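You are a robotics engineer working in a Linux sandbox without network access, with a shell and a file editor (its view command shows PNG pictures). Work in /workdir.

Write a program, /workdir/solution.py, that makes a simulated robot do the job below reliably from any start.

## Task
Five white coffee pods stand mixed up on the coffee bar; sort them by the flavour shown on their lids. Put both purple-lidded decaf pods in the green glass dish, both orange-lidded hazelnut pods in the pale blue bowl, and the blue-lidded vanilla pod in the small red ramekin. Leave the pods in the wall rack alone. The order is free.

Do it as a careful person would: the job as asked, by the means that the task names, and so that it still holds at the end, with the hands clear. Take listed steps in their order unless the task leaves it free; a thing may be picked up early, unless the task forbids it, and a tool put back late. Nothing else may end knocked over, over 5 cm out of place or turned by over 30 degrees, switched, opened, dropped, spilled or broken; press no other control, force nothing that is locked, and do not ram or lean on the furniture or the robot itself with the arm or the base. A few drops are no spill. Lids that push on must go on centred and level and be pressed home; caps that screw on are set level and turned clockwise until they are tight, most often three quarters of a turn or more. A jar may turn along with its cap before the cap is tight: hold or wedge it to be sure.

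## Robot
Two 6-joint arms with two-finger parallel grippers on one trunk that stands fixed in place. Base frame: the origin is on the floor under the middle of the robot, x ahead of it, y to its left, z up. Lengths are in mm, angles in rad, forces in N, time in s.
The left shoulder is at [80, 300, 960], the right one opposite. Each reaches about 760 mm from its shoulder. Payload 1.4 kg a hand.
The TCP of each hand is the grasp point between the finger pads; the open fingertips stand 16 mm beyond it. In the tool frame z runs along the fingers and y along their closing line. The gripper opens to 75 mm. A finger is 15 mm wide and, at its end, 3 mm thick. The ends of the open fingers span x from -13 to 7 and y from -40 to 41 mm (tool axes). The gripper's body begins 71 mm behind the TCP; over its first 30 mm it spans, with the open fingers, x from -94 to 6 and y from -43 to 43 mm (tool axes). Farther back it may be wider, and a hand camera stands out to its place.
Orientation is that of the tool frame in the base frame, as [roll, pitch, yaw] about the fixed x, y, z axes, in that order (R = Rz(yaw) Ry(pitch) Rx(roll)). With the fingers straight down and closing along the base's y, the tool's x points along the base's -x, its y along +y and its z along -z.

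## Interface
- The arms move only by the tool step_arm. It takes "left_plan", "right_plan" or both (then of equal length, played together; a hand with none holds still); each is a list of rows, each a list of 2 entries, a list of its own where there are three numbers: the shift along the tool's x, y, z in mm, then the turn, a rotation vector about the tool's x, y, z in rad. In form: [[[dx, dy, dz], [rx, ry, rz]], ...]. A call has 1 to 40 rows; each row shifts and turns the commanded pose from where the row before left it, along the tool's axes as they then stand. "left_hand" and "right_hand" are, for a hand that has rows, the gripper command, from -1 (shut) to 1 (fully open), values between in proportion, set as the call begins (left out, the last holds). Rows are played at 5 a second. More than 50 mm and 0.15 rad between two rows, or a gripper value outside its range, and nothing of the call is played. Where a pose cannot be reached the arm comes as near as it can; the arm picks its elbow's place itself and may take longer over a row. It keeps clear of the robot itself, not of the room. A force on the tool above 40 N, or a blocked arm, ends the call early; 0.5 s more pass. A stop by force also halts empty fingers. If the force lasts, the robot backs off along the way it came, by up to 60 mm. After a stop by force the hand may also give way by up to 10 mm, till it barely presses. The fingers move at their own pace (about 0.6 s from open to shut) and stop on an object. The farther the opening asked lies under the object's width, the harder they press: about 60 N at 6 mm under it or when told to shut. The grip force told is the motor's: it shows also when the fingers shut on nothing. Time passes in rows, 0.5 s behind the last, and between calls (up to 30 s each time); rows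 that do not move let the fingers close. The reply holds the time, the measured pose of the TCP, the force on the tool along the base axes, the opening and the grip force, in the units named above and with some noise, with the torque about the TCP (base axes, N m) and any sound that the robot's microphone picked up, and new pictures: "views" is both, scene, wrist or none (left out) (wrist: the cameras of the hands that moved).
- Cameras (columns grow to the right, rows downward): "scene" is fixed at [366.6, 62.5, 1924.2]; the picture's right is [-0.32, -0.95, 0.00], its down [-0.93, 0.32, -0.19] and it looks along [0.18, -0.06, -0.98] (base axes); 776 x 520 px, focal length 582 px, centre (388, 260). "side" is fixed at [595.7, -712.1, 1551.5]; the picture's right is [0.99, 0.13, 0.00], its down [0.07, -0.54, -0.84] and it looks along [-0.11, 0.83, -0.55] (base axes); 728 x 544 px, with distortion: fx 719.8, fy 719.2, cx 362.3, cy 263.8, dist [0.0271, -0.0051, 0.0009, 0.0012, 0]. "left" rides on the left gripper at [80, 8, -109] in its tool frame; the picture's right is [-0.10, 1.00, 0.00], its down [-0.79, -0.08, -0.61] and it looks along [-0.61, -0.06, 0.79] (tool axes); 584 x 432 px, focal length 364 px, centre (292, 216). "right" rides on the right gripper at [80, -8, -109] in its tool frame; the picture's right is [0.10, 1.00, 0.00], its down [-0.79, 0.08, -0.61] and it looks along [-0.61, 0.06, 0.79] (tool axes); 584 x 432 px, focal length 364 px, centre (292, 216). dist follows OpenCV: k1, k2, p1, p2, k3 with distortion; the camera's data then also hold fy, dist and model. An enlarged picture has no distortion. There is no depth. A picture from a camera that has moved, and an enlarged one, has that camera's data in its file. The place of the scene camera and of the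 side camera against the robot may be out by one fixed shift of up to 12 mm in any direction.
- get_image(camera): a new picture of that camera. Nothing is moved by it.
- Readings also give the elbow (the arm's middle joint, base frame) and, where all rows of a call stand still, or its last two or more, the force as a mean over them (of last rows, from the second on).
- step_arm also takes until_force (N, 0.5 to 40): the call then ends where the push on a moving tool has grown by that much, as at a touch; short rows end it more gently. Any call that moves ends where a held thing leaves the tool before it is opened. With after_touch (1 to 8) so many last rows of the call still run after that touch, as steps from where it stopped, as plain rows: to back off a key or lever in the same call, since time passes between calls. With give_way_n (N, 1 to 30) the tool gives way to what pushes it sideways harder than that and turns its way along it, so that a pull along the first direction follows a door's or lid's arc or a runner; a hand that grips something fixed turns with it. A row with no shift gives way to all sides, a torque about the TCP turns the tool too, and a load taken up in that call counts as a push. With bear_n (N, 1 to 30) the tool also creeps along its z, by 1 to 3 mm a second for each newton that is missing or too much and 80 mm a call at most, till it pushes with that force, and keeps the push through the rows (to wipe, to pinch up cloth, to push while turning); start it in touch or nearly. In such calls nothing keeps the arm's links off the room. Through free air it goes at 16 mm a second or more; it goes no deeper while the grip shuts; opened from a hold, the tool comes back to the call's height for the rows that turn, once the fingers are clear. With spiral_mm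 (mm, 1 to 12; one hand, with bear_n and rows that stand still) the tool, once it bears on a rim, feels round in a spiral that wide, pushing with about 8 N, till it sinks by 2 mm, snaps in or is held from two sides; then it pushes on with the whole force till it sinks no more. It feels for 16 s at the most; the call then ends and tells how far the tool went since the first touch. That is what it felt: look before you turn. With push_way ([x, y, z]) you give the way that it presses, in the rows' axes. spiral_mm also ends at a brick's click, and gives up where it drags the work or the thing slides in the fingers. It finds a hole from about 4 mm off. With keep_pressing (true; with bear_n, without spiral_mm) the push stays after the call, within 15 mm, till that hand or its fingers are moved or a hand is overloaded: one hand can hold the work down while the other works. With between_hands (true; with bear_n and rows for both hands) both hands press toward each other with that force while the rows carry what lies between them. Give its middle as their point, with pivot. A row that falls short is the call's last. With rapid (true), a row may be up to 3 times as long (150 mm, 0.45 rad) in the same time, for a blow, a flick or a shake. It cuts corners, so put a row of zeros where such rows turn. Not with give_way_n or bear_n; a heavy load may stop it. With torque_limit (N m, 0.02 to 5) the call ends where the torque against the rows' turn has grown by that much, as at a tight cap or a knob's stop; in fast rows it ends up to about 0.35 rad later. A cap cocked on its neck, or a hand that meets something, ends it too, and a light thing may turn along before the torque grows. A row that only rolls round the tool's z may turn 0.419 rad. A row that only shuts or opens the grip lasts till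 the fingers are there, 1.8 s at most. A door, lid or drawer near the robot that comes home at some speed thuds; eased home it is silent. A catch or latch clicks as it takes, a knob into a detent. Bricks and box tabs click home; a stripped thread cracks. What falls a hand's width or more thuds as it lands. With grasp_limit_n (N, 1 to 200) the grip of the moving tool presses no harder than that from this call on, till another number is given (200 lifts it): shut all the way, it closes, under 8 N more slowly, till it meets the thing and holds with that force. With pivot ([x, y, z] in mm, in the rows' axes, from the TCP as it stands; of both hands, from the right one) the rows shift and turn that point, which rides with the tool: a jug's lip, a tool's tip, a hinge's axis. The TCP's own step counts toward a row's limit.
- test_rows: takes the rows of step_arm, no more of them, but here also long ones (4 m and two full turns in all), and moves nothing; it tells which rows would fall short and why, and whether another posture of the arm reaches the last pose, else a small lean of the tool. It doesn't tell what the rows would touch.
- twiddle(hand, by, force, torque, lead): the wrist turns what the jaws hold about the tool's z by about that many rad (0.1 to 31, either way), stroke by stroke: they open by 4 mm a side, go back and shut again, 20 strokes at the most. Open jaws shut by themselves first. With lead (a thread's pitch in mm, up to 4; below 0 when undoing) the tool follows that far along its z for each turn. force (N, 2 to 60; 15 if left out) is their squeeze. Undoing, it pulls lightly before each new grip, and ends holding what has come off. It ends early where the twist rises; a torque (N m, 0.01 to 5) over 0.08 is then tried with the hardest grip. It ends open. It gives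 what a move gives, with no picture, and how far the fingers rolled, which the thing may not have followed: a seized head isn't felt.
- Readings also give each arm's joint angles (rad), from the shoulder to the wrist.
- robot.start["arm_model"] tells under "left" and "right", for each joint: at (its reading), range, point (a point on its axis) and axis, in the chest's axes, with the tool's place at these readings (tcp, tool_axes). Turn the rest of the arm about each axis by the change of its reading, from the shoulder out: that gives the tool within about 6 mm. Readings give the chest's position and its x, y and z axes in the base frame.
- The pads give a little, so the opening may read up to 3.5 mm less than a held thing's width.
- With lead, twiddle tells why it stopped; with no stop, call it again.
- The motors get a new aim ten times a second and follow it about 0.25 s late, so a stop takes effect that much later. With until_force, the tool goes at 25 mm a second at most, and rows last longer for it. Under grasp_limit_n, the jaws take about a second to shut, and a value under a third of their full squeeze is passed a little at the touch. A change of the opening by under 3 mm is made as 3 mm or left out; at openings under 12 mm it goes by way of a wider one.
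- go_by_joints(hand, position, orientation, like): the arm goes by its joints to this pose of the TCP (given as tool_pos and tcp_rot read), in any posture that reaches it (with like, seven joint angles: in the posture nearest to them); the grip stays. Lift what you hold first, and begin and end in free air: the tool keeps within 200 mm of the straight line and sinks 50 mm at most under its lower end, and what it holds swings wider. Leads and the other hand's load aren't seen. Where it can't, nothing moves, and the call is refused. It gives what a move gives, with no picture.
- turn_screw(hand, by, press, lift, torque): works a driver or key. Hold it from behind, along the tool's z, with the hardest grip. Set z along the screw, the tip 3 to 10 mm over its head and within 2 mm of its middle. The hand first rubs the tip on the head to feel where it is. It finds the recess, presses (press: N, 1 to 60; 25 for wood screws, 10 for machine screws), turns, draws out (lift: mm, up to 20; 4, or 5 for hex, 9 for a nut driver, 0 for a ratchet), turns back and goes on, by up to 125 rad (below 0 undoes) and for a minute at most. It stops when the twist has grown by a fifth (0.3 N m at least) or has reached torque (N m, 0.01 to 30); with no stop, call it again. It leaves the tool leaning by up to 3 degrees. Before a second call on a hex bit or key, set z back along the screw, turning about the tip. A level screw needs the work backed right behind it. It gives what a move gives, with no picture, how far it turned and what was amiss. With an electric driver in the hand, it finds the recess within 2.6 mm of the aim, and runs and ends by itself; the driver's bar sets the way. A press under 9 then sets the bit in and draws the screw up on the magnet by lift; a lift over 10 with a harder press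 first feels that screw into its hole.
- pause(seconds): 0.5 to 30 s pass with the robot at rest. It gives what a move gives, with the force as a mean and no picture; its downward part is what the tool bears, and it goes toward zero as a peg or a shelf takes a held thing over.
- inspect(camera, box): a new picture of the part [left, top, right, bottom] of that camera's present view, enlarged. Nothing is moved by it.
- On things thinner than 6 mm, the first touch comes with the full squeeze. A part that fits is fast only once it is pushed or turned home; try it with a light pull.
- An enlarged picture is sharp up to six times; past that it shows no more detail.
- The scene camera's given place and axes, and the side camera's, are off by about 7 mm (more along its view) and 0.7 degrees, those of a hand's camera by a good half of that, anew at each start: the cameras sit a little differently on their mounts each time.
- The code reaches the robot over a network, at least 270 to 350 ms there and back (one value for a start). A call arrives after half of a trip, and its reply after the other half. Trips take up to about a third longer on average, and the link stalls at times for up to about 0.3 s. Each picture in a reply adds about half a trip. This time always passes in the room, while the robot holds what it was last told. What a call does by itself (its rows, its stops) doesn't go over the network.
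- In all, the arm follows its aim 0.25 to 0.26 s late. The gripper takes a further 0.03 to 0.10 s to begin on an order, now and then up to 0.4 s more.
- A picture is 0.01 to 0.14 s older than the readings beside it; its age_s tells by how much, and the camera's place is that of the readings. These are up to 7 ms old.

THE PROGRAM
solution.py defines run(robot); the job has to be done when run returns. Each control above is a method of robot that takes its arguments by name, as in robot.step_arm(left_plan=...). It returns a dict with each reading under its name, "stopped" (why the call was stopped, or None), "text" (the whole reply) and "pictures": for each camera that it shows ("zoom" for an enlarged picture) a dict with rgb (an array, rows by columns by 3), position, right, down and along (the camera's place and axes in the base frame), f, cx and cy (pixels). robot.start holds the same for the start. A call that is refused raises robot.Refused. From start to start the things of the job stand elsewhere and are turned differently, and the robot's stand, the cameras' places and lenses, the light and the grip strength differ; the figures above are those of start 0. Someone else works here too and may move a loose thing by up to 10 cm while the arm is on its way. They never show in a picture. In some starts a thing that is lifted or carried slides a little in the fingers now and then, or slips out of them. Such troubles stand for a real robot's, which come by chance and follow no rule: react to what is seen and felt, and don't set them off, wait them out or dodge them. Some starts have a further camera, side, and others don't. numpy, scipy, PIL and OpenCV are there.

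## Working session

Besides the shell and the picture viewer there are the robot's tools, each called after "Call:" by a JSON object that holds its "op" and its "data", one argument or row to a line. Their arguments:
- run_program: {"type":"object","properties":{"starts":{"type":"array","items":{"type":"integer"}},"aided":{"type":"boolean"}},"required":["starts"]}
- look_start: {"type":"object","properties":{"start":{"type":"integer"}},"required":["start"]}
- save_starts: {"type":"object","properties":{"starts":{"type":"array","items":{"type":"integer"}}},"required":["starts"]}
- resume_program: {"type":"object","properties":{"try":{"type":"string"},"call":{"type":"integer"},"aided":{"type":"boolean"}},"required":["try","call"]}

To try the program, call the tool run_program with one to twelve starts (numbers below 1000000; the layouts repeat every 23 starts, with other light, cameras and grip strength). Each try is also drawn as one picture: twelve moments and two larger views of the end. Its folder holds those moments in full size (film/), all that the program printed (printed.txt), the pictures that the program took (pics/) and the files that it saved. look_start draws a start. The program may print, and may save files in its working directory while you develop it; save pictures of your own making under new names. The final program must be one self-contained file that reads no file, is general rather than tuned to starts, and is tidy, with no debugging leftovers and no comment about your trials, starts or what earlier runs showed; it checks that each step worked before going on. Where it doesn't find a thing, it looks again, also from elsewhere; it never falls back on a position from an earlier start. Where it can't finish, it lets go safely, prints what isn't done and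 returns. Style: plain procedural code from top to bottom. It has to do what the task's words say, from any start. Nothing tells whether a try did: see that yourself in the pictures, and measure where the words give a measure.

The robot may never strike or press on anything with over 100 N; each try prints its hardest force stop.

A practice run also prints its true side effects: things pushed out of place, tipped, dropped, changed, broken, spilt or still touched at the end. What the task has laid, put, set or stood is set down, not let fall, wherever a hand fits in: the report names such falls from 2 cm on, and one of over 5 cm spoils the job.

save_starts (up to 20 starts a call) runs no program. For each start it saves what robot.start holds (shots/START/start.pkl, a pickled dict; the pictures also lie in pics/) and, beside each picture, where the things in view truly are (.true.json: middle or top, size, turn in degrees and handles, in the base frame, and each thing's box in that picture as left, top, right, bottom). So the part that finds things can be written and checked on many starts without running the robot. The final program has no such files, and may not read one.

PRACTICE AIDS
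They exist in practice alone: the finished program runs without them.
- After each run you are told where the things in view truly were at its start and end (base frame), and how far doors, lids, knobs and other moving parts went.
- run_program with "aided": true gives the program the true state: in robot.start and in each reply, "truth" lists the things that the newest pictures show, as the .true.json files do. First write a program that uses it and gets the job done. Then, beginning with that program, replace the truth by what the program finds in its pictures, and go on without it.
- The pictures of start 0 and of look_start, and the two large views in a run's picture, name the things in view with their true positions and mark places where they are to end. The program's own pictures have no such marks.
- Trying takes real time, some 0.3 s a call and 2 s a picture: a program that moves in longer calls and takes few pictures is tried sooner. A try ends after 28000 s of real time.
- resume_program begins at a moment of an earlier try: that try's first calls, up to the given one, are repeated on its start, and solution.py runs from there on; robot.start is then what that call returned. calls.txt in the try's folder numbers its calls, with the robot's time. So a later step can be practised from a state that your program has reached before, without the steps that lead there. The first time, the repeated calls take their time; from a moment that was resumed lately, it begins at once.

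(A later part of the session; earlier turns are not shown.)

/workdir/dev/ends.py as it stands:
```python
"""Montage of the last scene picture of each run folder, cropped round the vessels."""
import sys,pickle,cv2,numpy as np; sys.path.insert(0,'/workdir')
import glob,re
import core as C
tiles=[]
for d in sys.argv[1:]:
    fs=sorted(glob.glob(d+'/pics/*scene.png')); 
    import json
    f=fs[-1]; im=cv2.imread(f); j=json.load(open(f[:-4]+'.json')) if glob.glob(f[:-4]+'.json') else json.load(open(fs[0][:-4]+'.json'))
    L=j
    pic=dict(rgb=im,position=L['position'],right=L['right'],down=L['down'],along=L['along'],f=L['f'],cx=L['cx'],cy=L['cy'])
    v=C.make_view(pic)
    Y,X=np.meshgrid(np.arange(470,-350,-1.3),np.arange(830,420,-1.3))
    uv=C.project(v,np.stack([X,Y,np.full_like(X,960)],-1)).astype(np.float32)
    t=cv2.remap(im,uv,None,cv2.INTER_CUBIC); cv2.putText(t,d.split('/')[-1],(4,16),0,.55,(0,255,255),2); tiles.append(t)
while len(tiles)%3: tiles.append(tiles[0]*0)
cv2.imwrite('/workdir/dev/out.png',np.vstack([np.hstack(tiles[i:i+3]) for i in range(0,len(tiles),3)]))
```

Call:
{"op": "run_program", "data": {
  "starts": [115,116,117,118,119,120,121,122,123,124,125,126]
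}}

```text
start 115: the program ran to its end; ended at 229 s after 88 calls; force stops 0; side effects: none; picture: runs/018_start115/film.png
truly, at the start (base frame, mm): coffee pod middle [554.0, -59.0, 947.0], turned 108.0 degrees; candy dish middle [660.0, -215.0, 958.0], turned -90.0 degrees; coffee pod middle [540.0, -140.0, 947.0], turned -90.0 degrees; coffee pod middle [546.0, 122.0, 947.0], turned -97.0 degrees; cereal bowl middle [729.0, 202.0, 950.0], turned 125.0 degrees; coffee pod middle [564.0, 270.0, 947.0], turned -65.0 degrees; coffee pod middle [537.0, 32.0, 947.0], turned 14.0 degrees; ramekin middle [700.0, 4.0, 948.0], turned -93.0 degrees; creamer cup middle [653.0, -369.0, 945.0], turned -90.0 degrees; creamer cup middle [659.0, -409.0, 945.0], turned -50.0 degrees; creamer cup middle [664.0, -447.0, 945.0], turned -10.0 degrees; sachet basket middle [690.0, -400.0, 1040.0], turned -82.0 degrees; sweetener pack middle [692.0, -400.0, 998.0], turned -82.0 degrees; sweetener pack middle [709.0, -400.0, 1002.0], turned -82.0 degrees; sweetener pack middle [725.0, -400.0, 1006.0], turned -82.0 degrees; mug cupboard right door middle [519.0, 335.0, 492.0], turned to 0.0 degrees (shut 0.0, open 105.0)
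truly, at the end (base frame, mm): coffee pod middle [640.0, -220.0, 955.0], turned 85.0 degrees; candy dish middle [660.0, -215.0, 958.0], turned -90.0 degrees; coffee pod middle [684.0, -214.0, 954.0], turned -93.0 degrees; coffee pod middle [695.0, 203.0, 966.0], turned -76.0 degrees; cereal bowl middle [729.0, 202.0, 950.0], turned 125.0 degrees; coffee pod middle [753.0, 197.0, 960.0], turned -75.0 degrees; coffee pod middle [705.0, -1.0, 952.0], turned 20.0 degrees; ramekin middle [700.0, 4.0, 948.0], turned -93.0 degrees; brew key middle [554.0, -553.0, 1159.0], slid to -0.0 (shut 0.0, open 2.0); tall mug middle [614.0, -570.0, 1024.0], turned -94.0 degrees; creamer cup middle [653.0, -369.0, 945.0], turned -90.0 degrees; cup size dial middle [561.0, -683.0, 955.0], turned to 0.0 degrees (shut 0.0, open 120.0); creamer cup middle [659.0, -409.0, 945.0], turned -50.0 degrees; brewer lid middle [618.0, -590.0, 1228.0], turned to -0.0 degrees (shut 0.0, open 88.0); creamer cup middle [664.0, -447.0, 945.0], turned -10.0 degrees; sweetener pack middle [692.0, -400.0, 998.0], turned -82.0 degrees
truly, parts that move: mug cupboard right door turns from 0 (shut) to 105 (open) degrees: 0 at the start, 0 to 0 on the way, 0 at the end; left coffee cupboard door turns from 0 (shut) to 105 (open) degrees: 0 at the start, 0 to 0 on the way, 0 at the end; brewer lid turns from 0 (shut) to 88 (open) degrees: -0 at the start, -0 to -0 on the way, -0 at the end; brew key slides from 0 (shut) to 2 (open) mm: -0 at the start, -0 to -0 on the way, -0 at the end; cup size dial turns from 0 (shut) to 120 (open) degrees: 0 at the start, 0 to 0 on the way, 0 at the end
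All five pods are sorted.

start 116: the program ran to its end; ended at 236 s after 87 calls; force stops 0; side effects: none; picture: runs/018_start116/film.png
truly, at the start (base frame, mm): coffee pod middle [614.0, 2.0, 947.0], turned -105.0 degrees; candy dish middle [660.0, -215.0, 958.0], turned -90.0 degrees; coffee pod middle [531.0, -244.0, 947.0], turned 158.0 degrees; coffee pod middle [545.0, 99.0, 947.0], turned -137.0 degrees; cereal bowl middle [723.0, 177.0, 950.0], turned 9.0 degrees; coffee pod middle [578.0, 296.0, 947.0], turned -164.0 degrees; coffee pod middle [524.0, -23.0, 947.0], turned 117.0 degrees; ramekin middle [714.0, -26.0, 948.0], turned -28.0 degrees; creamer cup middle [653.0, -369.0, 945.0], turned -90.0 degrees; creamer cup middle [659.0, -409.0, 945.0], turned -50.0 degrees; creamer cup middle [664.0, -447.0, 945.0], turned -10.0 degrees; sachet basket middle [690.0, -400.0, 1040.0], turned -82.0 degrees; sweetener pack middle [692.0, -400.0, 998.0], turned -82.0 degrees; sweetener pack middle [709.0, -400.0, 1002.0], turned -82.0 degrees; sweetener pack middle [725.0, -400.0, 1006.0], turned -82.0 degrees; tall mug middle [614.0, -570.0, 1024.0], turned -94.0 degrees
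truly, at the end (base frame, mm): coffee pod middle [640.0, -217.0, 955.0], turned -126.0 degrees; candy dish middle [660.0, -215.0, 958.0], turned -90.0 degrees; coffee pod middle [684.0, -214.0, 954.0], turned 159.0 degrees; coffee pod middle [699.0, 180.0, 960.0], turned -127.0 degrees; cereal bowl middle [723.0, 177.0, 950.0], turned 9.0 degrees; coffee pod middle [749.0, 172.0, 960.0], turned -178.0 degrees; coffee pod middle [711.0, -34.0, 952.0], turned 120.0 degrees; ramekin middle [714.0, -26.0, 948.0], turned -28.0 degrees; brew key middle [554.0, -553.0, 1159.0], slid to -0.0 (shut 0.0, open 2.0); tall mug middle [614.0, -570.0, 1024.0], turned -94.0 degrees; creamer cup middle [653.0, -369.0, 945.0], turned -90.0 degrees; cup size dial middle [561.0, -683.0, 955.0], turned to 0.0 degrees (shut 0.0, open 120.0); creamer cup middle [659.0, -409.0, 945.0], turned -50.0 degrees; brewer lid middle [618.0, -590.0, 1228.0], turned to -0.0 degrees (shut 0.0, open 88.0); creamer cup middle [664.0, -447.0, 945.0], turned -10.0 degrees
truly, parts that move: brew key slides from 0 (shut) to 2 (open) mm: -0 at the start, -0 to -0 on the way, -0 at the end; brewer lid turns from 0 (shut) to 88 (open) degrees: -0 at the start, -0 to -0 on the way, -0 at the end; cup size dial turns from 0 (shut) to 120 (open) degrees: 0 at the start, 0 to 0 on the way, 0 at the end
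All five pods are sorted.

start 117: the program ran to its end; ended at 228 s after 86 calls; force stops 0; side effects: none; picture: runs/018_start117/film.png
truly, at the start (base frame, mm): coffee pod middle [460.0, 41.0, 947.0], turned -5.0 degrees; candy dish middle [610.0, -165.0, 958.0], turned -90.0 degrees; coffee pod middle [479.0, -157.0, 947.0], turned -44.0 degrees; coffee pod middle [634.0, 138.0, 947.0], turned -116.0 degrees; cereal bowl middle [638.0, 315.0, 950.0], turned -72.0 degrees; coffee pod middle [479.0, 298.0, 947.0], turned -172.0 degrees; coffee pod middle [524.0, 161.0, 947.0], turned 162.0 degrees; ramekin middle [665.0, -4.0, 948.0], turned 64.0 degrees; creamer cup middle [603.0, -319.0, 945.0], turned -90.0 degrees; creamer cup middle [609.0, -359.0, 945.0], turned -50.0 degrees; sachet basket middle [640.0, -350.0, 1040.0], turned -82.0 degrees; sweetener pack middle [642.0, -350.0, 998.0], turned -82.0 degrees; tall mug middle [564.0, -520.0, 1024.0], turned -94.0 degrees; sweetener pack middle [659.0, -350.0, 1002.0], turned -82.0 degrees; sweetener pack middle [675.0, -350.0, 1006.0], turned -82.0 degrees; brew key middle [504.0, -503.0, 1159.0], slid to -0.0 (shut 0.0, open 2.0)
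truly, at the end (base frame, mm): coffee pod middle [591.0, -171.0, 955.0], turned -32.0 degrees; candy dish middle [610.0, -165.0, 958.0], turned -90.0 degrees; coffee pod middle [633.0, -159.0, 954.0], turned -35.0 degrees; coffee pod middle [616.0, 327.0, 960.0], turned -102.0 degrees; cereal bowl middle [638.0, 315.0, 950.0], turned -72.0 degrees; coffee pod middle [663.0, 313.0, 960.0], turned -171.0 degrees; coffee pod middle [661.0, 0.0, 952.0], turned 157.0 degrees; ramekin middle [665.0, -4.0, 948.0], turned 64.0 degrees; brew key middle [504.0, -503.0, 1159.0], slid to -0.0 (shut 0.0, open 2.0); tall mug middle [564.0, -520.0, 1024.0], turned -94.0 degrees; cup size dial middle [511.0, -633.0, 955.0], turned to 0.0 degrees (shut 0.0, open 120.0); brewer lid middle [568.0, -540.0, 1228.0], turned to -0.0 degrees (shut 0.0, open 88.0); creamer cup middle [609.0, -359.0, 945.0], turned -50.0 degrees; creamer cup middle [603.0, -319.0, 945.0], turned -90.0 degrees; sweetener pack middle [642.0, -350.0, 998.0], turned -82.0 degrees; sachet basket middle [640.0, -350.0, 1040.0], turned -82.0 degrees
truly, parts that move: brew key slides from 0 (shut) to 2 (open) mm: -0 at the start, -0 to -0 on the way, -0 at the end; cup size dial turns from 0 (shut) to 120 (open) degrees: 0 at the start, 0 to 0 on the way, 0 at the end; brewer lid turns from 0 (shut) to 88 (open) degrees: -0 at the start, -0 to -0 on the way, -0 at the end
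All five pods are sorted.

start 118: the program ran to its end; ended at 263 s after 85 calls; force stops 0; side effects: none; picture: runs/018_start118/film.png
truly, at the start (base frame, mm): coffee pod middle [620.0, -180.0, 947.0], turned -90.0 degrees; candy dish middle [587.0, -294.0, 958.0], turned -2.0 degrees; coffee pod middle [519.0, -122.0, 947.0], turned 96.0 degrees; coffee pod middle [557.0, 64.0, 947.0], turned -19.0 degrees; cereal bowl middle [725.0, 33.0, 950.0], turned 1.0 degrees; coffee pod middle [559.0, 240.0, 947.0], turned 172.0 degrees; coffee pod middle [620.0, -95.0, 947.0], turned 93.0 degrees; ramekin middle [726.0, -232.0, 948.0], turned -175.0 degrees; creamer cup middle [653.0, -469.0, 945.0], turned -90.0 degrees; creamer cup middle [659.0, -509.0, 945.0], turned -50.0 degrees; sachet basket middle [690.0, -500.0, 1040.0], turned -82.0 degrees; creamer cup middle [664.0, -547.0, 945.0], turned -10.0 degrees; sweetener pack middle [692.0, -500.0, 998.0], turned -82.0 degrees; sweetener pack middle [709.0, -500.0, 1002.0], turned -82.0 degrees; sweetener pack middle [725.0, -500.0, 1006.0], turned -82.0 degrees; left coffee cupboard door middle [519.0, -290.0, 492.0], turned to 0.0 degrees (shut 0.0, open 105.0)
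truly, at the end (base frame, mm): coffee pod middle [567.0, -291.0, 955.0], turned -67.0 degrees; candy dish middle [587.0, -294.0, 958.0], turned -2.0 degrees; coffee pod middle [610.0, -295.0, 954.0], turned 82.0 degrees; coffee pod middle [706.0, 34.0, 961.0], turned -15.0 degrees; cereal bowl middle [725.0, 33.0, 950.0], turned 1.0 degrees; coffee pod middle [751.0, 30.0, 960.0], turned 163.0 degrees; coffee pod middle [724.0, -232.0, 952.0], turned 58.0 degrees; ramekin middle [726.0, -232.0, 948.0], turned -175.0 degrees; brew key middle [554.0, -653.0, 1159.0], slid to -0.0 (shut 0.0, open 2.0); creamer cup middle [653.0, -469.0, 945.0], turned -90.0 degrees; creamer cup middle [659.0, -509.0, 945.0], turned -50.0 degrees
truly, parts that move: left coffee cupboard door turns from 0 (shut) to 105 (open) degrees: 0 at the start, 0 to 0 on the way, 0 at the end; brew key slides from 0 (shut) to 2 (open) mm: -0 at the start, -0 to -0 on the way, -0 at the end
All five pods are sorted.

start 119: the program ran to its end; ended at 237 s after 91 calls; force stops 0; side effects: none; picture: runs/018_start119/film.png
truly, at the start (base frame, mm): coffee pod middle [516.0, -60.0, 947.0], turned -115.0 degrees; candy dish middle [607.0, -193.0, 958.0], turned -178.0 degrees; coffee pod middle [470.0, -150.0, 947.0], turned 99.0 degrees; coffee pod middle [527.0, 160.0, 947.0], turned -39.0 degrees; cereal bowl middle [674.0, 146.0, 950.0], turned -1.0 degrees; coffee pod middle [634.0, 295.0, 947.0], turned -1.0 degrees; coffee pod middle [508.0, 53.0, 947.0], turned 43.0 degrees; ramekin middle [669.0, -57.0, 948.0], turned 171.0 degrees; creamer cup middle [603.0, -369.0, 945.0], turned -90.0 degrees; creamer cup middle [609.0, -409.0, 945.0], turned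 -50.0 degrees; creamer cup middle [614.0, -447.0, 945.0], turned -10.0 degrees; sachet basket middle [640.0, -400.0, 1040.0], turned -82.0 degrees; sweetener pack middle [642.0, -400.0, 998.0], turned -82.0 degrees; sweetener pack middle [659.0, -400.0, 1002.0], turned -82.0 degrees; sweetener pack middle [675.0, -400.0, 1006.0], turned -82.0 degrees; tall mug middle [564.0, -570.0, 1024.0], turned -94.0 degrees
truly, at the end (base frame, mm): coffee pod middle [585.0, -191.0, 955.0], turned -131.0 degrees; candy dish middle [607.0, -193.0, 958.0], turned -178.0 degrees; coffee pod middle [629.0, -187.0, 954.0], turned 90.0 degrees; coffee pod middle [699.0, 137.0, 960.0], turned -38.0 degrees; cereal bowl middle [674.0, 146.0, 950.0], turned -1.0 degrees; coffee pod middle [652.0, 152.0, 960.0], turned -15.0 degrees; coffee pod middle [666.0, -59.0, 952.0], turned 37.0 degrees; ramekin middle [669.0, -57.0, 948.0], turned 171.0 degrees; tall mug middle [564.0, -570.0, 1024.0], turned -94.0 degrees; creamer cup middle [603.0, -369.0, 945.0], turned -90.0 degrees; creamer cup middle [609.0, -409.0, 945.0], turned -50.0 degrees; creamer cup middle [614.0, -447.0, 945.0], turned -10.0 degrees; brewer lid middle [568.0, -590.0, 1228.0], turned to -0.0 degrees (shut 0.0, open 88.0); cup size dial middle [511.0, -683.0, 955.0], turned to 0.0 degrees (shut 0.0, open 120.0); sweetener pack middle [642.0, -400.0, 998.0], turned -82.0 degrees; sachet basket middle [640.0, -400.0, 1040.0], turned -82.0 degrees
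truly, parts that move: brewer lid turns from 0 (shut) to 88 (open) degrees: -0 at the start, -0 to -0 on the way, -0 at the end; cup size dial turns from 0 (shut) to 120 (open) degrees: 0 at the start, 0 to 0 on the way, 0 at the end
All five pods are sorted.

start 120: the program ran to its end; ended at 248 s after 89 calls; force stops 0; side effects: none; picture: runs/018_start120/film.png
truly, at the start (base frame, mm): coffee pod middle [533.0, 8.0, 947.0], turned -108.0 degrees; candy dish middle [670.0, -65.0, 958.0], turned 166.0 degrees; coffee pod middle [521.0, -118.0, 947.0], turned -112.0 degrees; coffee pod middle [531.0, 209.0, 947.0], turned 111.0 degrees; cereal bowl middle [689.0, 319.0, 950.0], turned -7.0 degrees; coffee pod middle [527.0, 306.0, 947.0], turned 56.0 degrees; coffee pod middle [520.0, 92.0, 947.0], turned -51.0 degrees; ramekin middle [694.0, 111.0, 948.0], turned -168.0 degrees; creamer cup middle [653.0, -269.0, 945.0], turned -90.0 degrees; creamer cup middle [659.0, -309.0, 945.0], turned -50.0 degrees; creamer cup middle [664.0, -347.0, 945.0], turned -10.0 degrees; sachet basket middle [690.0, -300.0, 1040.0], turned -82.0 degrees; tall mug middle [614.0, -470.0, 1024.0], turned -94.0 degrees; sweetener pack middle [692.0, -300.0, 998.0], turned -82.0 degrees; sweetener pack middle [709.0, -300.0, 1002.0], turned -82.0 degrees; sweetener pack middle [725.0, -300.0, 1006.0], turned -82.0 degrees
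truly, at the end (base frame, mm): coffee pod middle [651.0, -68.0, 954.0], turned -110.0 degrees; candy dish middle [670.0, -65.0, 958.0], turned 166.0 degrees; coffee pod middle [692.0, -56.0, 955.0], turned -109.0 degrees; coffee pod middle [665.0, 315.0, 960.0], turned 120.0 degrees; cereal bowl middle [689.0, 319.0, 950.0], turned -7.0 degrees; coffee pod middle [715.0, 321.0, 960.0], turned 48.0 degrees; coffee pod middle [697.0, 111.0, 952.0], turned -44.0 degrees; ramekin middle [694.0, 111.0, 948.0], turned -168.0 degrees; brew key middle [554.0, -453.0, 1159.0], slid to -0.0 (shut 0.0, open 2.0); cup size dial middle [561.0, -583.0, 955.0], turned to 0.0 degrees (shut 0.0, open 120.0); tall mug middle [614.0, -470.0, 1024.0], turned -94.0 degrees; brewer lid middle [618.0, -490.0, 1228.0], turned to -0.0 degrees (shut 0.0, open 88.0); creamer cup middle [664.0, -347.0, 945.0], turned -10.0 degrees; creamer cup middle [659.0, -309.0, 945.0], turned -50.0 degrees; brewer water tank middle [665.0, -583.0, 1082.0], turned -90.0 degrees
truly, parts that move: brew key slides from 0 (shut) to 2 (open) mm: -0 at the start, -0 to -0 on the way, -0 at the end; brewer lid turns from 0 (shut) to 88 (open) degrees: -0 at the start, -0 to -0 on the way, -0 at the end; cup size dial turns from 0 (shut) to 120 (open) degrees: 0 at the start, 0 to 0 on the way, 0 at the end
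All five pods are sorted.

start 121: the program ran to its end; ended at 235 s after 89 calls; force stops 0; side effects: none; picture: runs/018_start121/film.png
truly, at the start (base frame, mm): coffee pod middle [620.0, -30.0, 947.0], turned -90.0 degrees; candy dish middle [660.0, -165.0, 958.0], turned -90.0 degrees; coffee pod middle [516.0, -88.0, 947.0], turned -30.0 degrees; coffee pod middle [561.0, 161.0, 947.0], turned -176.0 degrees; cereal bowl middle [714.0, 231.0, 950.0], turned 22.0 degrees; coffee pod middle [535.0, 287.0, 947.0], turned 136.0 degrees; coffee pod middle [567.0, 38.0, 947.0], turned 169.0 degrees; ramekin middle [716.0, 38.0, 948.0], turned 94.0 degrees; creamer cup middle [653.0, -319.0, 945.0], turned -90.0 degrees; creamer cup middle [659.0, -359.0, 945.0], turned -50.0 degrees; creamer cup middle [664.0, -397.0, 945.0], turned -10.0 degrees; sachet basket middle [690.0, -350.0, 1040.0], turned -82.0 degrees; sweetener pack middle [692.0, -350.0, 998.0], turned -82.0 degrees; sweetener pack middle [709.0, -350.0, 1002.0], turned -82.0 degrees; tall mug middle [614.0, -520.0, 1024.0], turned -94.0 degrees; sweetener pack middle [725.0, -350.0, 1006.0], turned -82.0 degrees
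truly, at the end (base frame, mm): coffee pod middle [640.0, -171.0, 955.0], turned -104.0 degrees; candy dish middle [660.0, -165.0, 958.0], turned -90.0 degrees; coffee pod middle [682.0, -160.0, 954.0], turned -35.0 degrees; coffee pod middle [689.0, 239.0, 960.0], turned -174.0 degrees; cereal bowl middle [714.0, 231.0, 950.0], turned 22.0 degrees; coffee pod middle [739.0, 230.0, 960.0], turned 106.0 degrees; coffee pod middle [712.0, 39.0, 952.0], turned 146.0 degrees; ramekin middle [716.0, 38.0, 948.0], turned 94.0 degrees; brew key middle [554.0, -503.0, 1159.0], slid to -0.0 (shut 0.0, open 2.0); tall mug middle [614.0, -520.0, 1024.0], turned -94.0 degrees; cup size dial middle [561.0, -633.0, 955.0], turned to 0.0 degrees (shut 0.0, open 120.0); brewer lid middle [618.0, -540.0, 1228.0], turned to -0.0 degrees (shut 0.0, open 88.0); creamer cup middle [659.0, -359.0, 945.0], turned -50.0 degrees; creamer cup middle [664.0, -397.0, 945.0], turned -10.0 degrees; creamer cup middle [653.0, -319.0, 945.0], turned -90.0 degrees
truly, parts that move: brewer lid turns from 0 (shut) to 88 (open) degrees: -0 at the start, -0 to -0 on the way, -0 at the end; brew key slides from 0 (shut) to 2 (open) mm: -0 at the start, -0 to -0 on the way, -0 at the end; cup size dial turns from 0 (shut) to 120 (open) degrees: 0 at the start, 0 to 0 on the way, 0 at the end
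All five pods are sorted.

start 122: the program ran to its end; ended at 244 s after 90 calls; force stops 0; side effects: none; picture: runs/018_start122/film.png
truly, at the start (base frame, mm): coffee pod middle [536.0, -17.0, 947.0], turned -63.0 degrees; candy dish middle [683.0, -146.0, 958.0], turned -2.0 degrees; coffee pod middle [515.0, -127.0, 947.0], turned 107.0 degrees; coffee pod middle [579.0, 157.0, 947.0], turned -81.0 degrees; cereal bowl middle [726.0, 262.0, 950.0], turned 164.0 degrees; coffee pod middle [539.0, 268.0, 947.0], turned -44.0 degrees; coffee pod middle [540.0, 69.0, 947.0], turned -131.0 degrees; ramekin middle [709.0, 56.0, 948.0], turned -110.0 degrees; creamer cup middle [653.0, -319.0, 945.0], turned -90.0 degrees; creamer cup middle [659.0, -359.0, 945.0], turned -50.0 degrees; creamer cup middle [664.0, -397.0, 945.0], turned -10.0 degrees; sachet basket middle [690.0, -350.0, 1040.0], turned -82.0 degrees; sweetener pack middle [692.0, -350.0, 998.0], turned -82.0 degrees; sweetener pack middle [709.0, -350.0, 1002.0], turned -82.0 degrees; tall mug middle [614.0, -520.0, 1024.0], turned -94.0 degrees; sweetener pack middle [725.0, -350.0, 1006.0], turned -82.0 degrees
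truly, at the end (base frame, mm): coffee pod middle [662.0, -152.0, 955.0], turned -82.0 degrees; candy dish middle [683.0, -146.0, 958.0], turned -2.0 degrees; coffee pod middle [705.0, -139.0, 954.0], turned 109.0 degrees; coffee pod middle [701.0, 261.0, 960.0], turned -74.0 degrees; cereal bowl middle [726.0, 262.0, 950.0], turned 164.0 degrees; coffee pod middle [752.0, 262.0, 960.0], turned -42.0 degrees; coffee pod middle [719.0, 55.0, 952.0], turned -127.0 degrees; ramekin middle [709.0, 56.0, 948.0], turned -110.0 degrees; brew key middle [554.0, -503.0, 1159.0], slid to -0.0 (shut 0.0, open 2.0); tall mug middle [614.0, -520.0, 1024.0], turned -94.0 degrees; cup size dial middle [561.0, -633.0, 955.0], turned to 0.0 degrees (shut 0.0, open 120.0); brewer lid middle [618.0, -540.0, 1228.0], turned to -0.0 degrees (shut 0.0, open 88.0); creamer cup middle [659.0, -359.0, 945.0], turned -50.0 degrees; creamer cup middle [664.0, -397.0, 945.0], turned -10.0 degrees; creamer cup middle [653.0, -319.0, 945.0], turned -90.0 degrees
truly, parts that move: brew key slides from 0 (shut) to 2 (open) mm: -0 at the start, -0 to -0 on the way, -0 at the end; cup size dial turns from 0 (shut) to 120 (open) degrees: 0 at the start, 0 to 0 on the way, 0 at the end; brewer lid turns from 0 (shut) to 88 (open) degrees: -0 at the start, -0 to -0 on the way, -0 at the end
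All five pods are sorted.

start 123: the program ran to its end; ended at 229 s after 86 calls; force stops 0; side effects: none; picture: runs/018_start123/film.png
truly, at the start (base frame, mm): coffee pod middle [559.0, -19.0, 947.0], turned -104.0 degrees; candy dish middle [610.0, -165.0, 958.0], turned -90.0 degrees; coffee pod middle [481.0, -78.0, 947.0], turned 77.0 degrees; coffee pod middle [507.0, 213.0, 947.0], turned 74.0 degrees; cereal bowl middle [675.0, 236.0, 950.0], turned 96.0 degrees; coffee pod middle [546.0, 392.0, 947.0], turned -82.0 degrees; coffee pod middle [511.0, 67.0, 947.0], turned 176.0 degrees; ramekin middle [666.0, 5.0, 948.0], turned -126.0 degrees; creamer cup middle [603.0, -319.0, 945.0], turned -90.0 degrees; creamer cup middle [609.0, -359.0, 945.0], turned -50.0 degrees; creamer cup middle [614.0, -397.0, 945.0], turned -10.0 degrees; sachet basket middle [640.0, -350.0, 1040.0], turned -82.0 degrees; sweetener pack middle [642.0, -350.0, 998.0], turned -82.0 degrees; tall mug middle [564.0, -520.0, 1024.0], turned -94.0 degrees; sweetener pack middle [659.0, -350.0, 1002.0], turned -82.0 degrees; sweetener pack middle [675.0, -350.0, 1006.0], turned -82.0 degrees
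truly, at the end (base frame, mm): coffee pod middle [591.0, -169.0, 955.0], turned -145.0 degrees; candy dish middle [610.0, -165.0, 958.0], turned -90.0 degrees; coffee pod middle [633.0, -161.0, 954.0], turned 68.0 degrees; coffee pod middle [701.0, 232.0, 960.0], turned 78.0 degrees; cereal bowl middle [675.0, 236.0, 950.0], turned 97.0 degrees; coffee pod middle [652.0, 240.0, 960.0], turned -92.0 degrees; coffee pod middle [672.0, 2.0, 952.0], turned 158.0 degrees; ramekin middle [666.0, 5.0, 948.0], turned -126.0 degrees; brew key middle [504.0, -503.0, 1159.0], slid to -0.0 (shut 0.0, open 2.0); tall mug middle [564.0, -520.0, 1024.0], turned -94.0 degrees; cup size dial middle [511.0, -633.0, 955.0], turned to 0.0 degrees (shut 0.0, open 120.0); brewer lid middle [568.0, -540.0, 1228.0], turned to -0.0 degrees (shut 0.0, open 88.0); creamer cup middle [609.0, -359.0, 945.0], turned -50.0 degrees; creamer cup middle [614.0, -397.0, 945.0], turned -10.0 degrees; creamer cup middle [603.0, -319.0, 945.0], turned -90.0 degrees; sweetener pack middle [642.0, -350.0, 998.0], turned -82.0 degrees
truly, parts that move: brew key slides from 0 (shut) to 2 (open) mm: -0 at the start, -0 to -0 on the way, -0 at the end; cup size dial turns from 0 (shut) to 120 (open) degrees: 0 at the start, 0 to 0 on the way, 0 at the end; brewer lid turns from 0 (shut) to 88 (open) degrees: -0 at the start, -0 to -0 on the way, -0 at the end
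All five pods are sorted.

start 124: the program ran to its end; ended at 238 s after 87 calls; force stops 0; side effects: none; picture: runs/018_start124/film.png
truly, at the start (base frame, mm): coffee pod middle [606.0, -46.0, 947.0], turned -3.0 degrees; candy dish middle [660.0, -165.0, 958.0], turned -90.0 degrees; coffee pod middle [510.0, 43.0, 947.0], turned -4.0 degrees; coffee pod middle [546.0, 192.0, 947.0], turned -19.0 degrees; cereal bowl middle [735.0, 242.0, 950.0], turned -150.0 degrees; coffee pod middle [528.0, 315.0, 947.0], turned 30.0 degrees; coffee pod middle [589.0, 31.0, 947.0], turned 131.0 degrees; ramekin middle [715.0, 49.0, 948.0], turned 179.0 degrees; creamer cup middle [653.0, -319.0, 945.0], turned -90.0 degrees; creamer cup middle [659.0, -359.0, 945.0], turned -50.0 degrees; sachet basket middle [690.0, -350.0, 1040.0], turned -82.0 degrees; sweetener pack middle [692.0, -350.0, 998.0], turned -82.0 degrees; sweetener pack middle [709.0, -350.0, 1002.0], turned -82.0 degrees; sweetener pack middle [725.0, -350.0, 1006.0], turned -82.0 degrees; mug cupboard right door middle [519.0, 385.0, 492.0], turned to 0.0 degrees (shut 0.0, open 105.0); left coffee cupboard door middle [519.0, -140.0, 492.0], turned to 0.0 degrees (shut 0.0, open 105.0)
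truly, at the end (base frame, mm): coffee pod middle [641.0, -166.0, 955.0], turned -16.0 degrees; candy dish middle [660.0, -165.0, 958.0], turned -90.0 degrees; coffee pod middle [684.0, -161.0, 954.0], turned -15.0 degrees; coffee pod middle [712.0, 244.0, 960.0], turned -38.0 degrees; cereal bowl middle [735.0, 242.0, 950.0], turned -150.0 degrees; coffee pod middle [761.0, 239.0, 961.0], turned 23.0 degrees; coffee pod middle [725.0, 46.0, 952.0], turned 146.0 degrees; ramekin middle [715.0, 49.0, 948.0], turned 179.0 degrees; brew key middle [554.0, -503.0, 1159.0], slid to -0.0 (shut 0.0, open 2.0); tall mug middle [614.0, -520.0, 1024.0], turned -94.0 degrees; cup size dial middle [561.0, -633.0, 955.0], turned to 0.0 degrees (shut 0.0, open 120.0); brewer lid middle [618.0, -540.0, 1228.0], turned to -0.0 degrees (shut 0.0, open 88.0); creamer cup middle [659.0, -359.0, 945.0], turned -50.0 degrees; creamer cup middle [653.0, -319.0, 945.0], turned -90.0 degrees
truly, parts that move: mug cupboard right door turns from 0 (shut) to 105 (open) degrees: 0 at the start, 0 to 0 on the way, 0 at the end; left coffee cupboard door turns from 0 (shut) to 105 (open) degrees: 0 at the start, 0 to 0 on the way, 0 at the end; brewer lid turns from 0 (shut) to 88 (open) degrees: -0 at the start, -0 to -0 on the way, -0 at the end; brew key slides from 0 (shut) to 2 (open) mm: -0 at the start, -0 to -0 on the way, -0 at the end; cup size dial turns from 0 (shut) to 120 (open) degrees: 0 at the start, 0 to 0 on the way, 0 at the end
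All five pods are sorted.

start 125: the program ran to its end; ended at 244 s after 85 calls; force stops 0; side effects: none; picture: runs/018_start125/film.png
truly, at the start (base frame, mm): coffee pod middle [587.0, -154.0, 947.0], turned 97.0 degrees; candy dish middle [635.0, -290.0, 958.0], turned 91.0 degrees; coffee pod middle [515.0, -281.0, 947.0], turned -18.0 degrees; coffee pod middle [537.0, 11.0, 947.0], turned 69.0 degrees; cereal bowl middle [731.0, 110.0, 950.0], turned -120.0 degrees; coffee pod middle [573.0, 213.0, 947.0], turned 12.0 degrees; coffee pod middle [572.0, -69.0, 947.0], turned 98.0 degrees; ramekin middle [690.0, -90.0, 948.0], turned 167.0 degrees; creamer cup middle [653.0, -469.0, 945.0], turned -90.0 degrees; creamer cup middle [659.0, -509.0, 945.0], turned -50.0 degrees; mug cupboard right door middle [519.0, 235.0, 492.0], turned to 0.0 degrees (shut 0.0, open 105.0); tea bag middle [649.0, 636.0, 935.0], turned -93.0 degrees; creamer cup middle [664.0, -547.0, 945.0], turned -10.0 degrees; sachet basket middle [690.0, -500.0, 1040.0], turned -82.0 degrees; left coffee cupboard door middle [519.0, -290.0, 492.0], turned to 0.0 degrees (shut 0.0, open 105.0); sweetener pack middle [692.0, -500.0, 998.0], turned -82.0 degrees
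truly, at the end (base frame, mm): coffee pod middle [615.0, -287.0, 955.0], turned 86.0 degrees; candy dish middle [635.0, -290.0, 958.0], turned 91.0 degrees; coffee pod middle [659.0, -289.0, 954.0], turned -20.0 degrees; coffee pod middle [708.0, 109.0, 960.0], turned 82.0 degrees; cereal bowl middle [731.0, 110.0, 950.0], turned -120.0 degrees; coffee pod middle [756.0, 102.0, 960.0], turned 6.0 degrees; coffee pod middle [686.0, -88.0, 952.0], turned 103.0 degrees; ramekin middle [690.0, -90.0, 948.0], turned 167.0 degrees; brew key middle [554.0, -653.0, 1159.0], slid to -0.0 (shut 0.0, open 2.0); creamer cup middle [653.0, -469.0, 945.0], turned -90.0 degrees; creamer cup middle [659.0, -509.0, 945.0], turned -50.0 degrees
truly, parts that move: mug cupboard right door turns from 0 (shut) to 105 (open) degrees: 0 at the start, 0 to 0 on the way, 0 at the end; left coffee cupboard door turns from 0 (shut) to 105 (open) degrees: 0 at the start, 0 to 0 on the way, 0 at the end; brew key slides from 0 (shut) to 2 (open) mm: -0 at the start, -0 to -0 on the way, -0 at the end
All five pods are sorted.

start 126: the program ran to its end; ended at 236 s after 88 calls; force stops 0; side effects: none; picture: runs/018_start126/film.png
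truly, at the start (base frame, mm): coffee pod middle [592.0, -87.0, 947.0], turned 27.0 degrees; candy dish middle [660.0, -215.0, 958.0], turned -90.0 degrees; coffee pod middle [521.0, -228.0, 947.0], turned -79.0 degrees; coffee pod middle [573.0, 58.0, 947.0], turned 88.0 degrees; cereal bowl middle [735.0, 190.0, 950.0], turned -173.0 degrees; coffee pod middle [560.0, 277.0, 947.0], turned -163.0 degrees; coffee pod middle [512.0, -44.0, 947.0], turned -1.0 degrees; ramekin middle [720.0, -4.0, 948.0], turned 37.0 degrees; creamer cup middle [653.0, -369.0, 945.0], turned -90.0 degrees; sachet basket middle [690.0, -400.0, 1040.0], turned -82.0 degrees; sweetener pack middle [692.0, -400.0, 998.0], turned -82.0 degrees; sweetener pack middle [709.0, -400.0, 1002.0], turned -82.0 degrees; sweetener pack middle [725.0, -400.0, 1006.0], turned -82.0 degrees; tall mug middle [614.0, -570.0, 1024.0], turned -94.0 degrees; brew key middle [554.0, -553.0, 1159.0], slid to -0.0 (shut 0.0, open 2.0); mug cupboard right door middle [519.0, 335.0, 492.0], turned to 0.0 degrees (shut 0.0, open 105.0)
truly, at the end (base frame, mm): coffee pod middle [641.0, -217.0, 955.0], turned 22.0 degrees; candy dish middle [660.0, -215.0, 958.0], turned -90.0 degrees; coffee pod middle [683.0, -211.0, 954.0], turned -85.0 degrees; coffee pod middle [710.0, 195.0, 960.0], turned 97.0 degrees; cereal bowl middle [735.0, 190.0, 950.0], turned -173.0 degrees; coffee pod middle [760.0, 186.0, 960.0], turned -167.0 degrees; coffee pod middle [710.0, -12.0, 952.0], turned -35.0 degrees; ramekin middle [720.0, -4.0, 948.0], turned 37.0 degrees; brew key middle [554.0, -553.0, 1159.0], slid to -0.0 (shut 0.0, open 2.0); tall mug middle [614.0, -570.0, 1024.0], turned -94.0 degrees; creamer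 cup middle [653.0, -369.0, 945.0], turned -90.0 degrees; cup size dial middle [561.0, -683.0, 955.0], turned to 0.0 degrees (shut 0.0, open 120.0); brewer lid middle [618.0, -590.0, 1228.0], turned to -0.0 degrees (shut 0.0, open 88.0)
truly, parts that move: brew key slides from 0 (shut) to 2 (open) mm: -0 at the start, -0 to -0 on the way, -0 at the end; mug cupboard right door turns from 0 (shut) to 105 (open) degrees: 0 at the start, 0 to 0 on the way, 0 at the end; cup size dial turns from 0 (shut) to 120 (open) degrees: 0 at the start, 0 to 0 on the way, 0 at the end; brewer lid turns from 0 (shut) to 88 (open) degrees: -0 at the start, -0 to -0 on the way, -0 at the end
All five pods are sorted.
```

```bash
cd /workdir; python3 dev/ends.py runs/018* >/dev/null; cp dev/out.png dev/ends018.png
```

```text
(no output)
```

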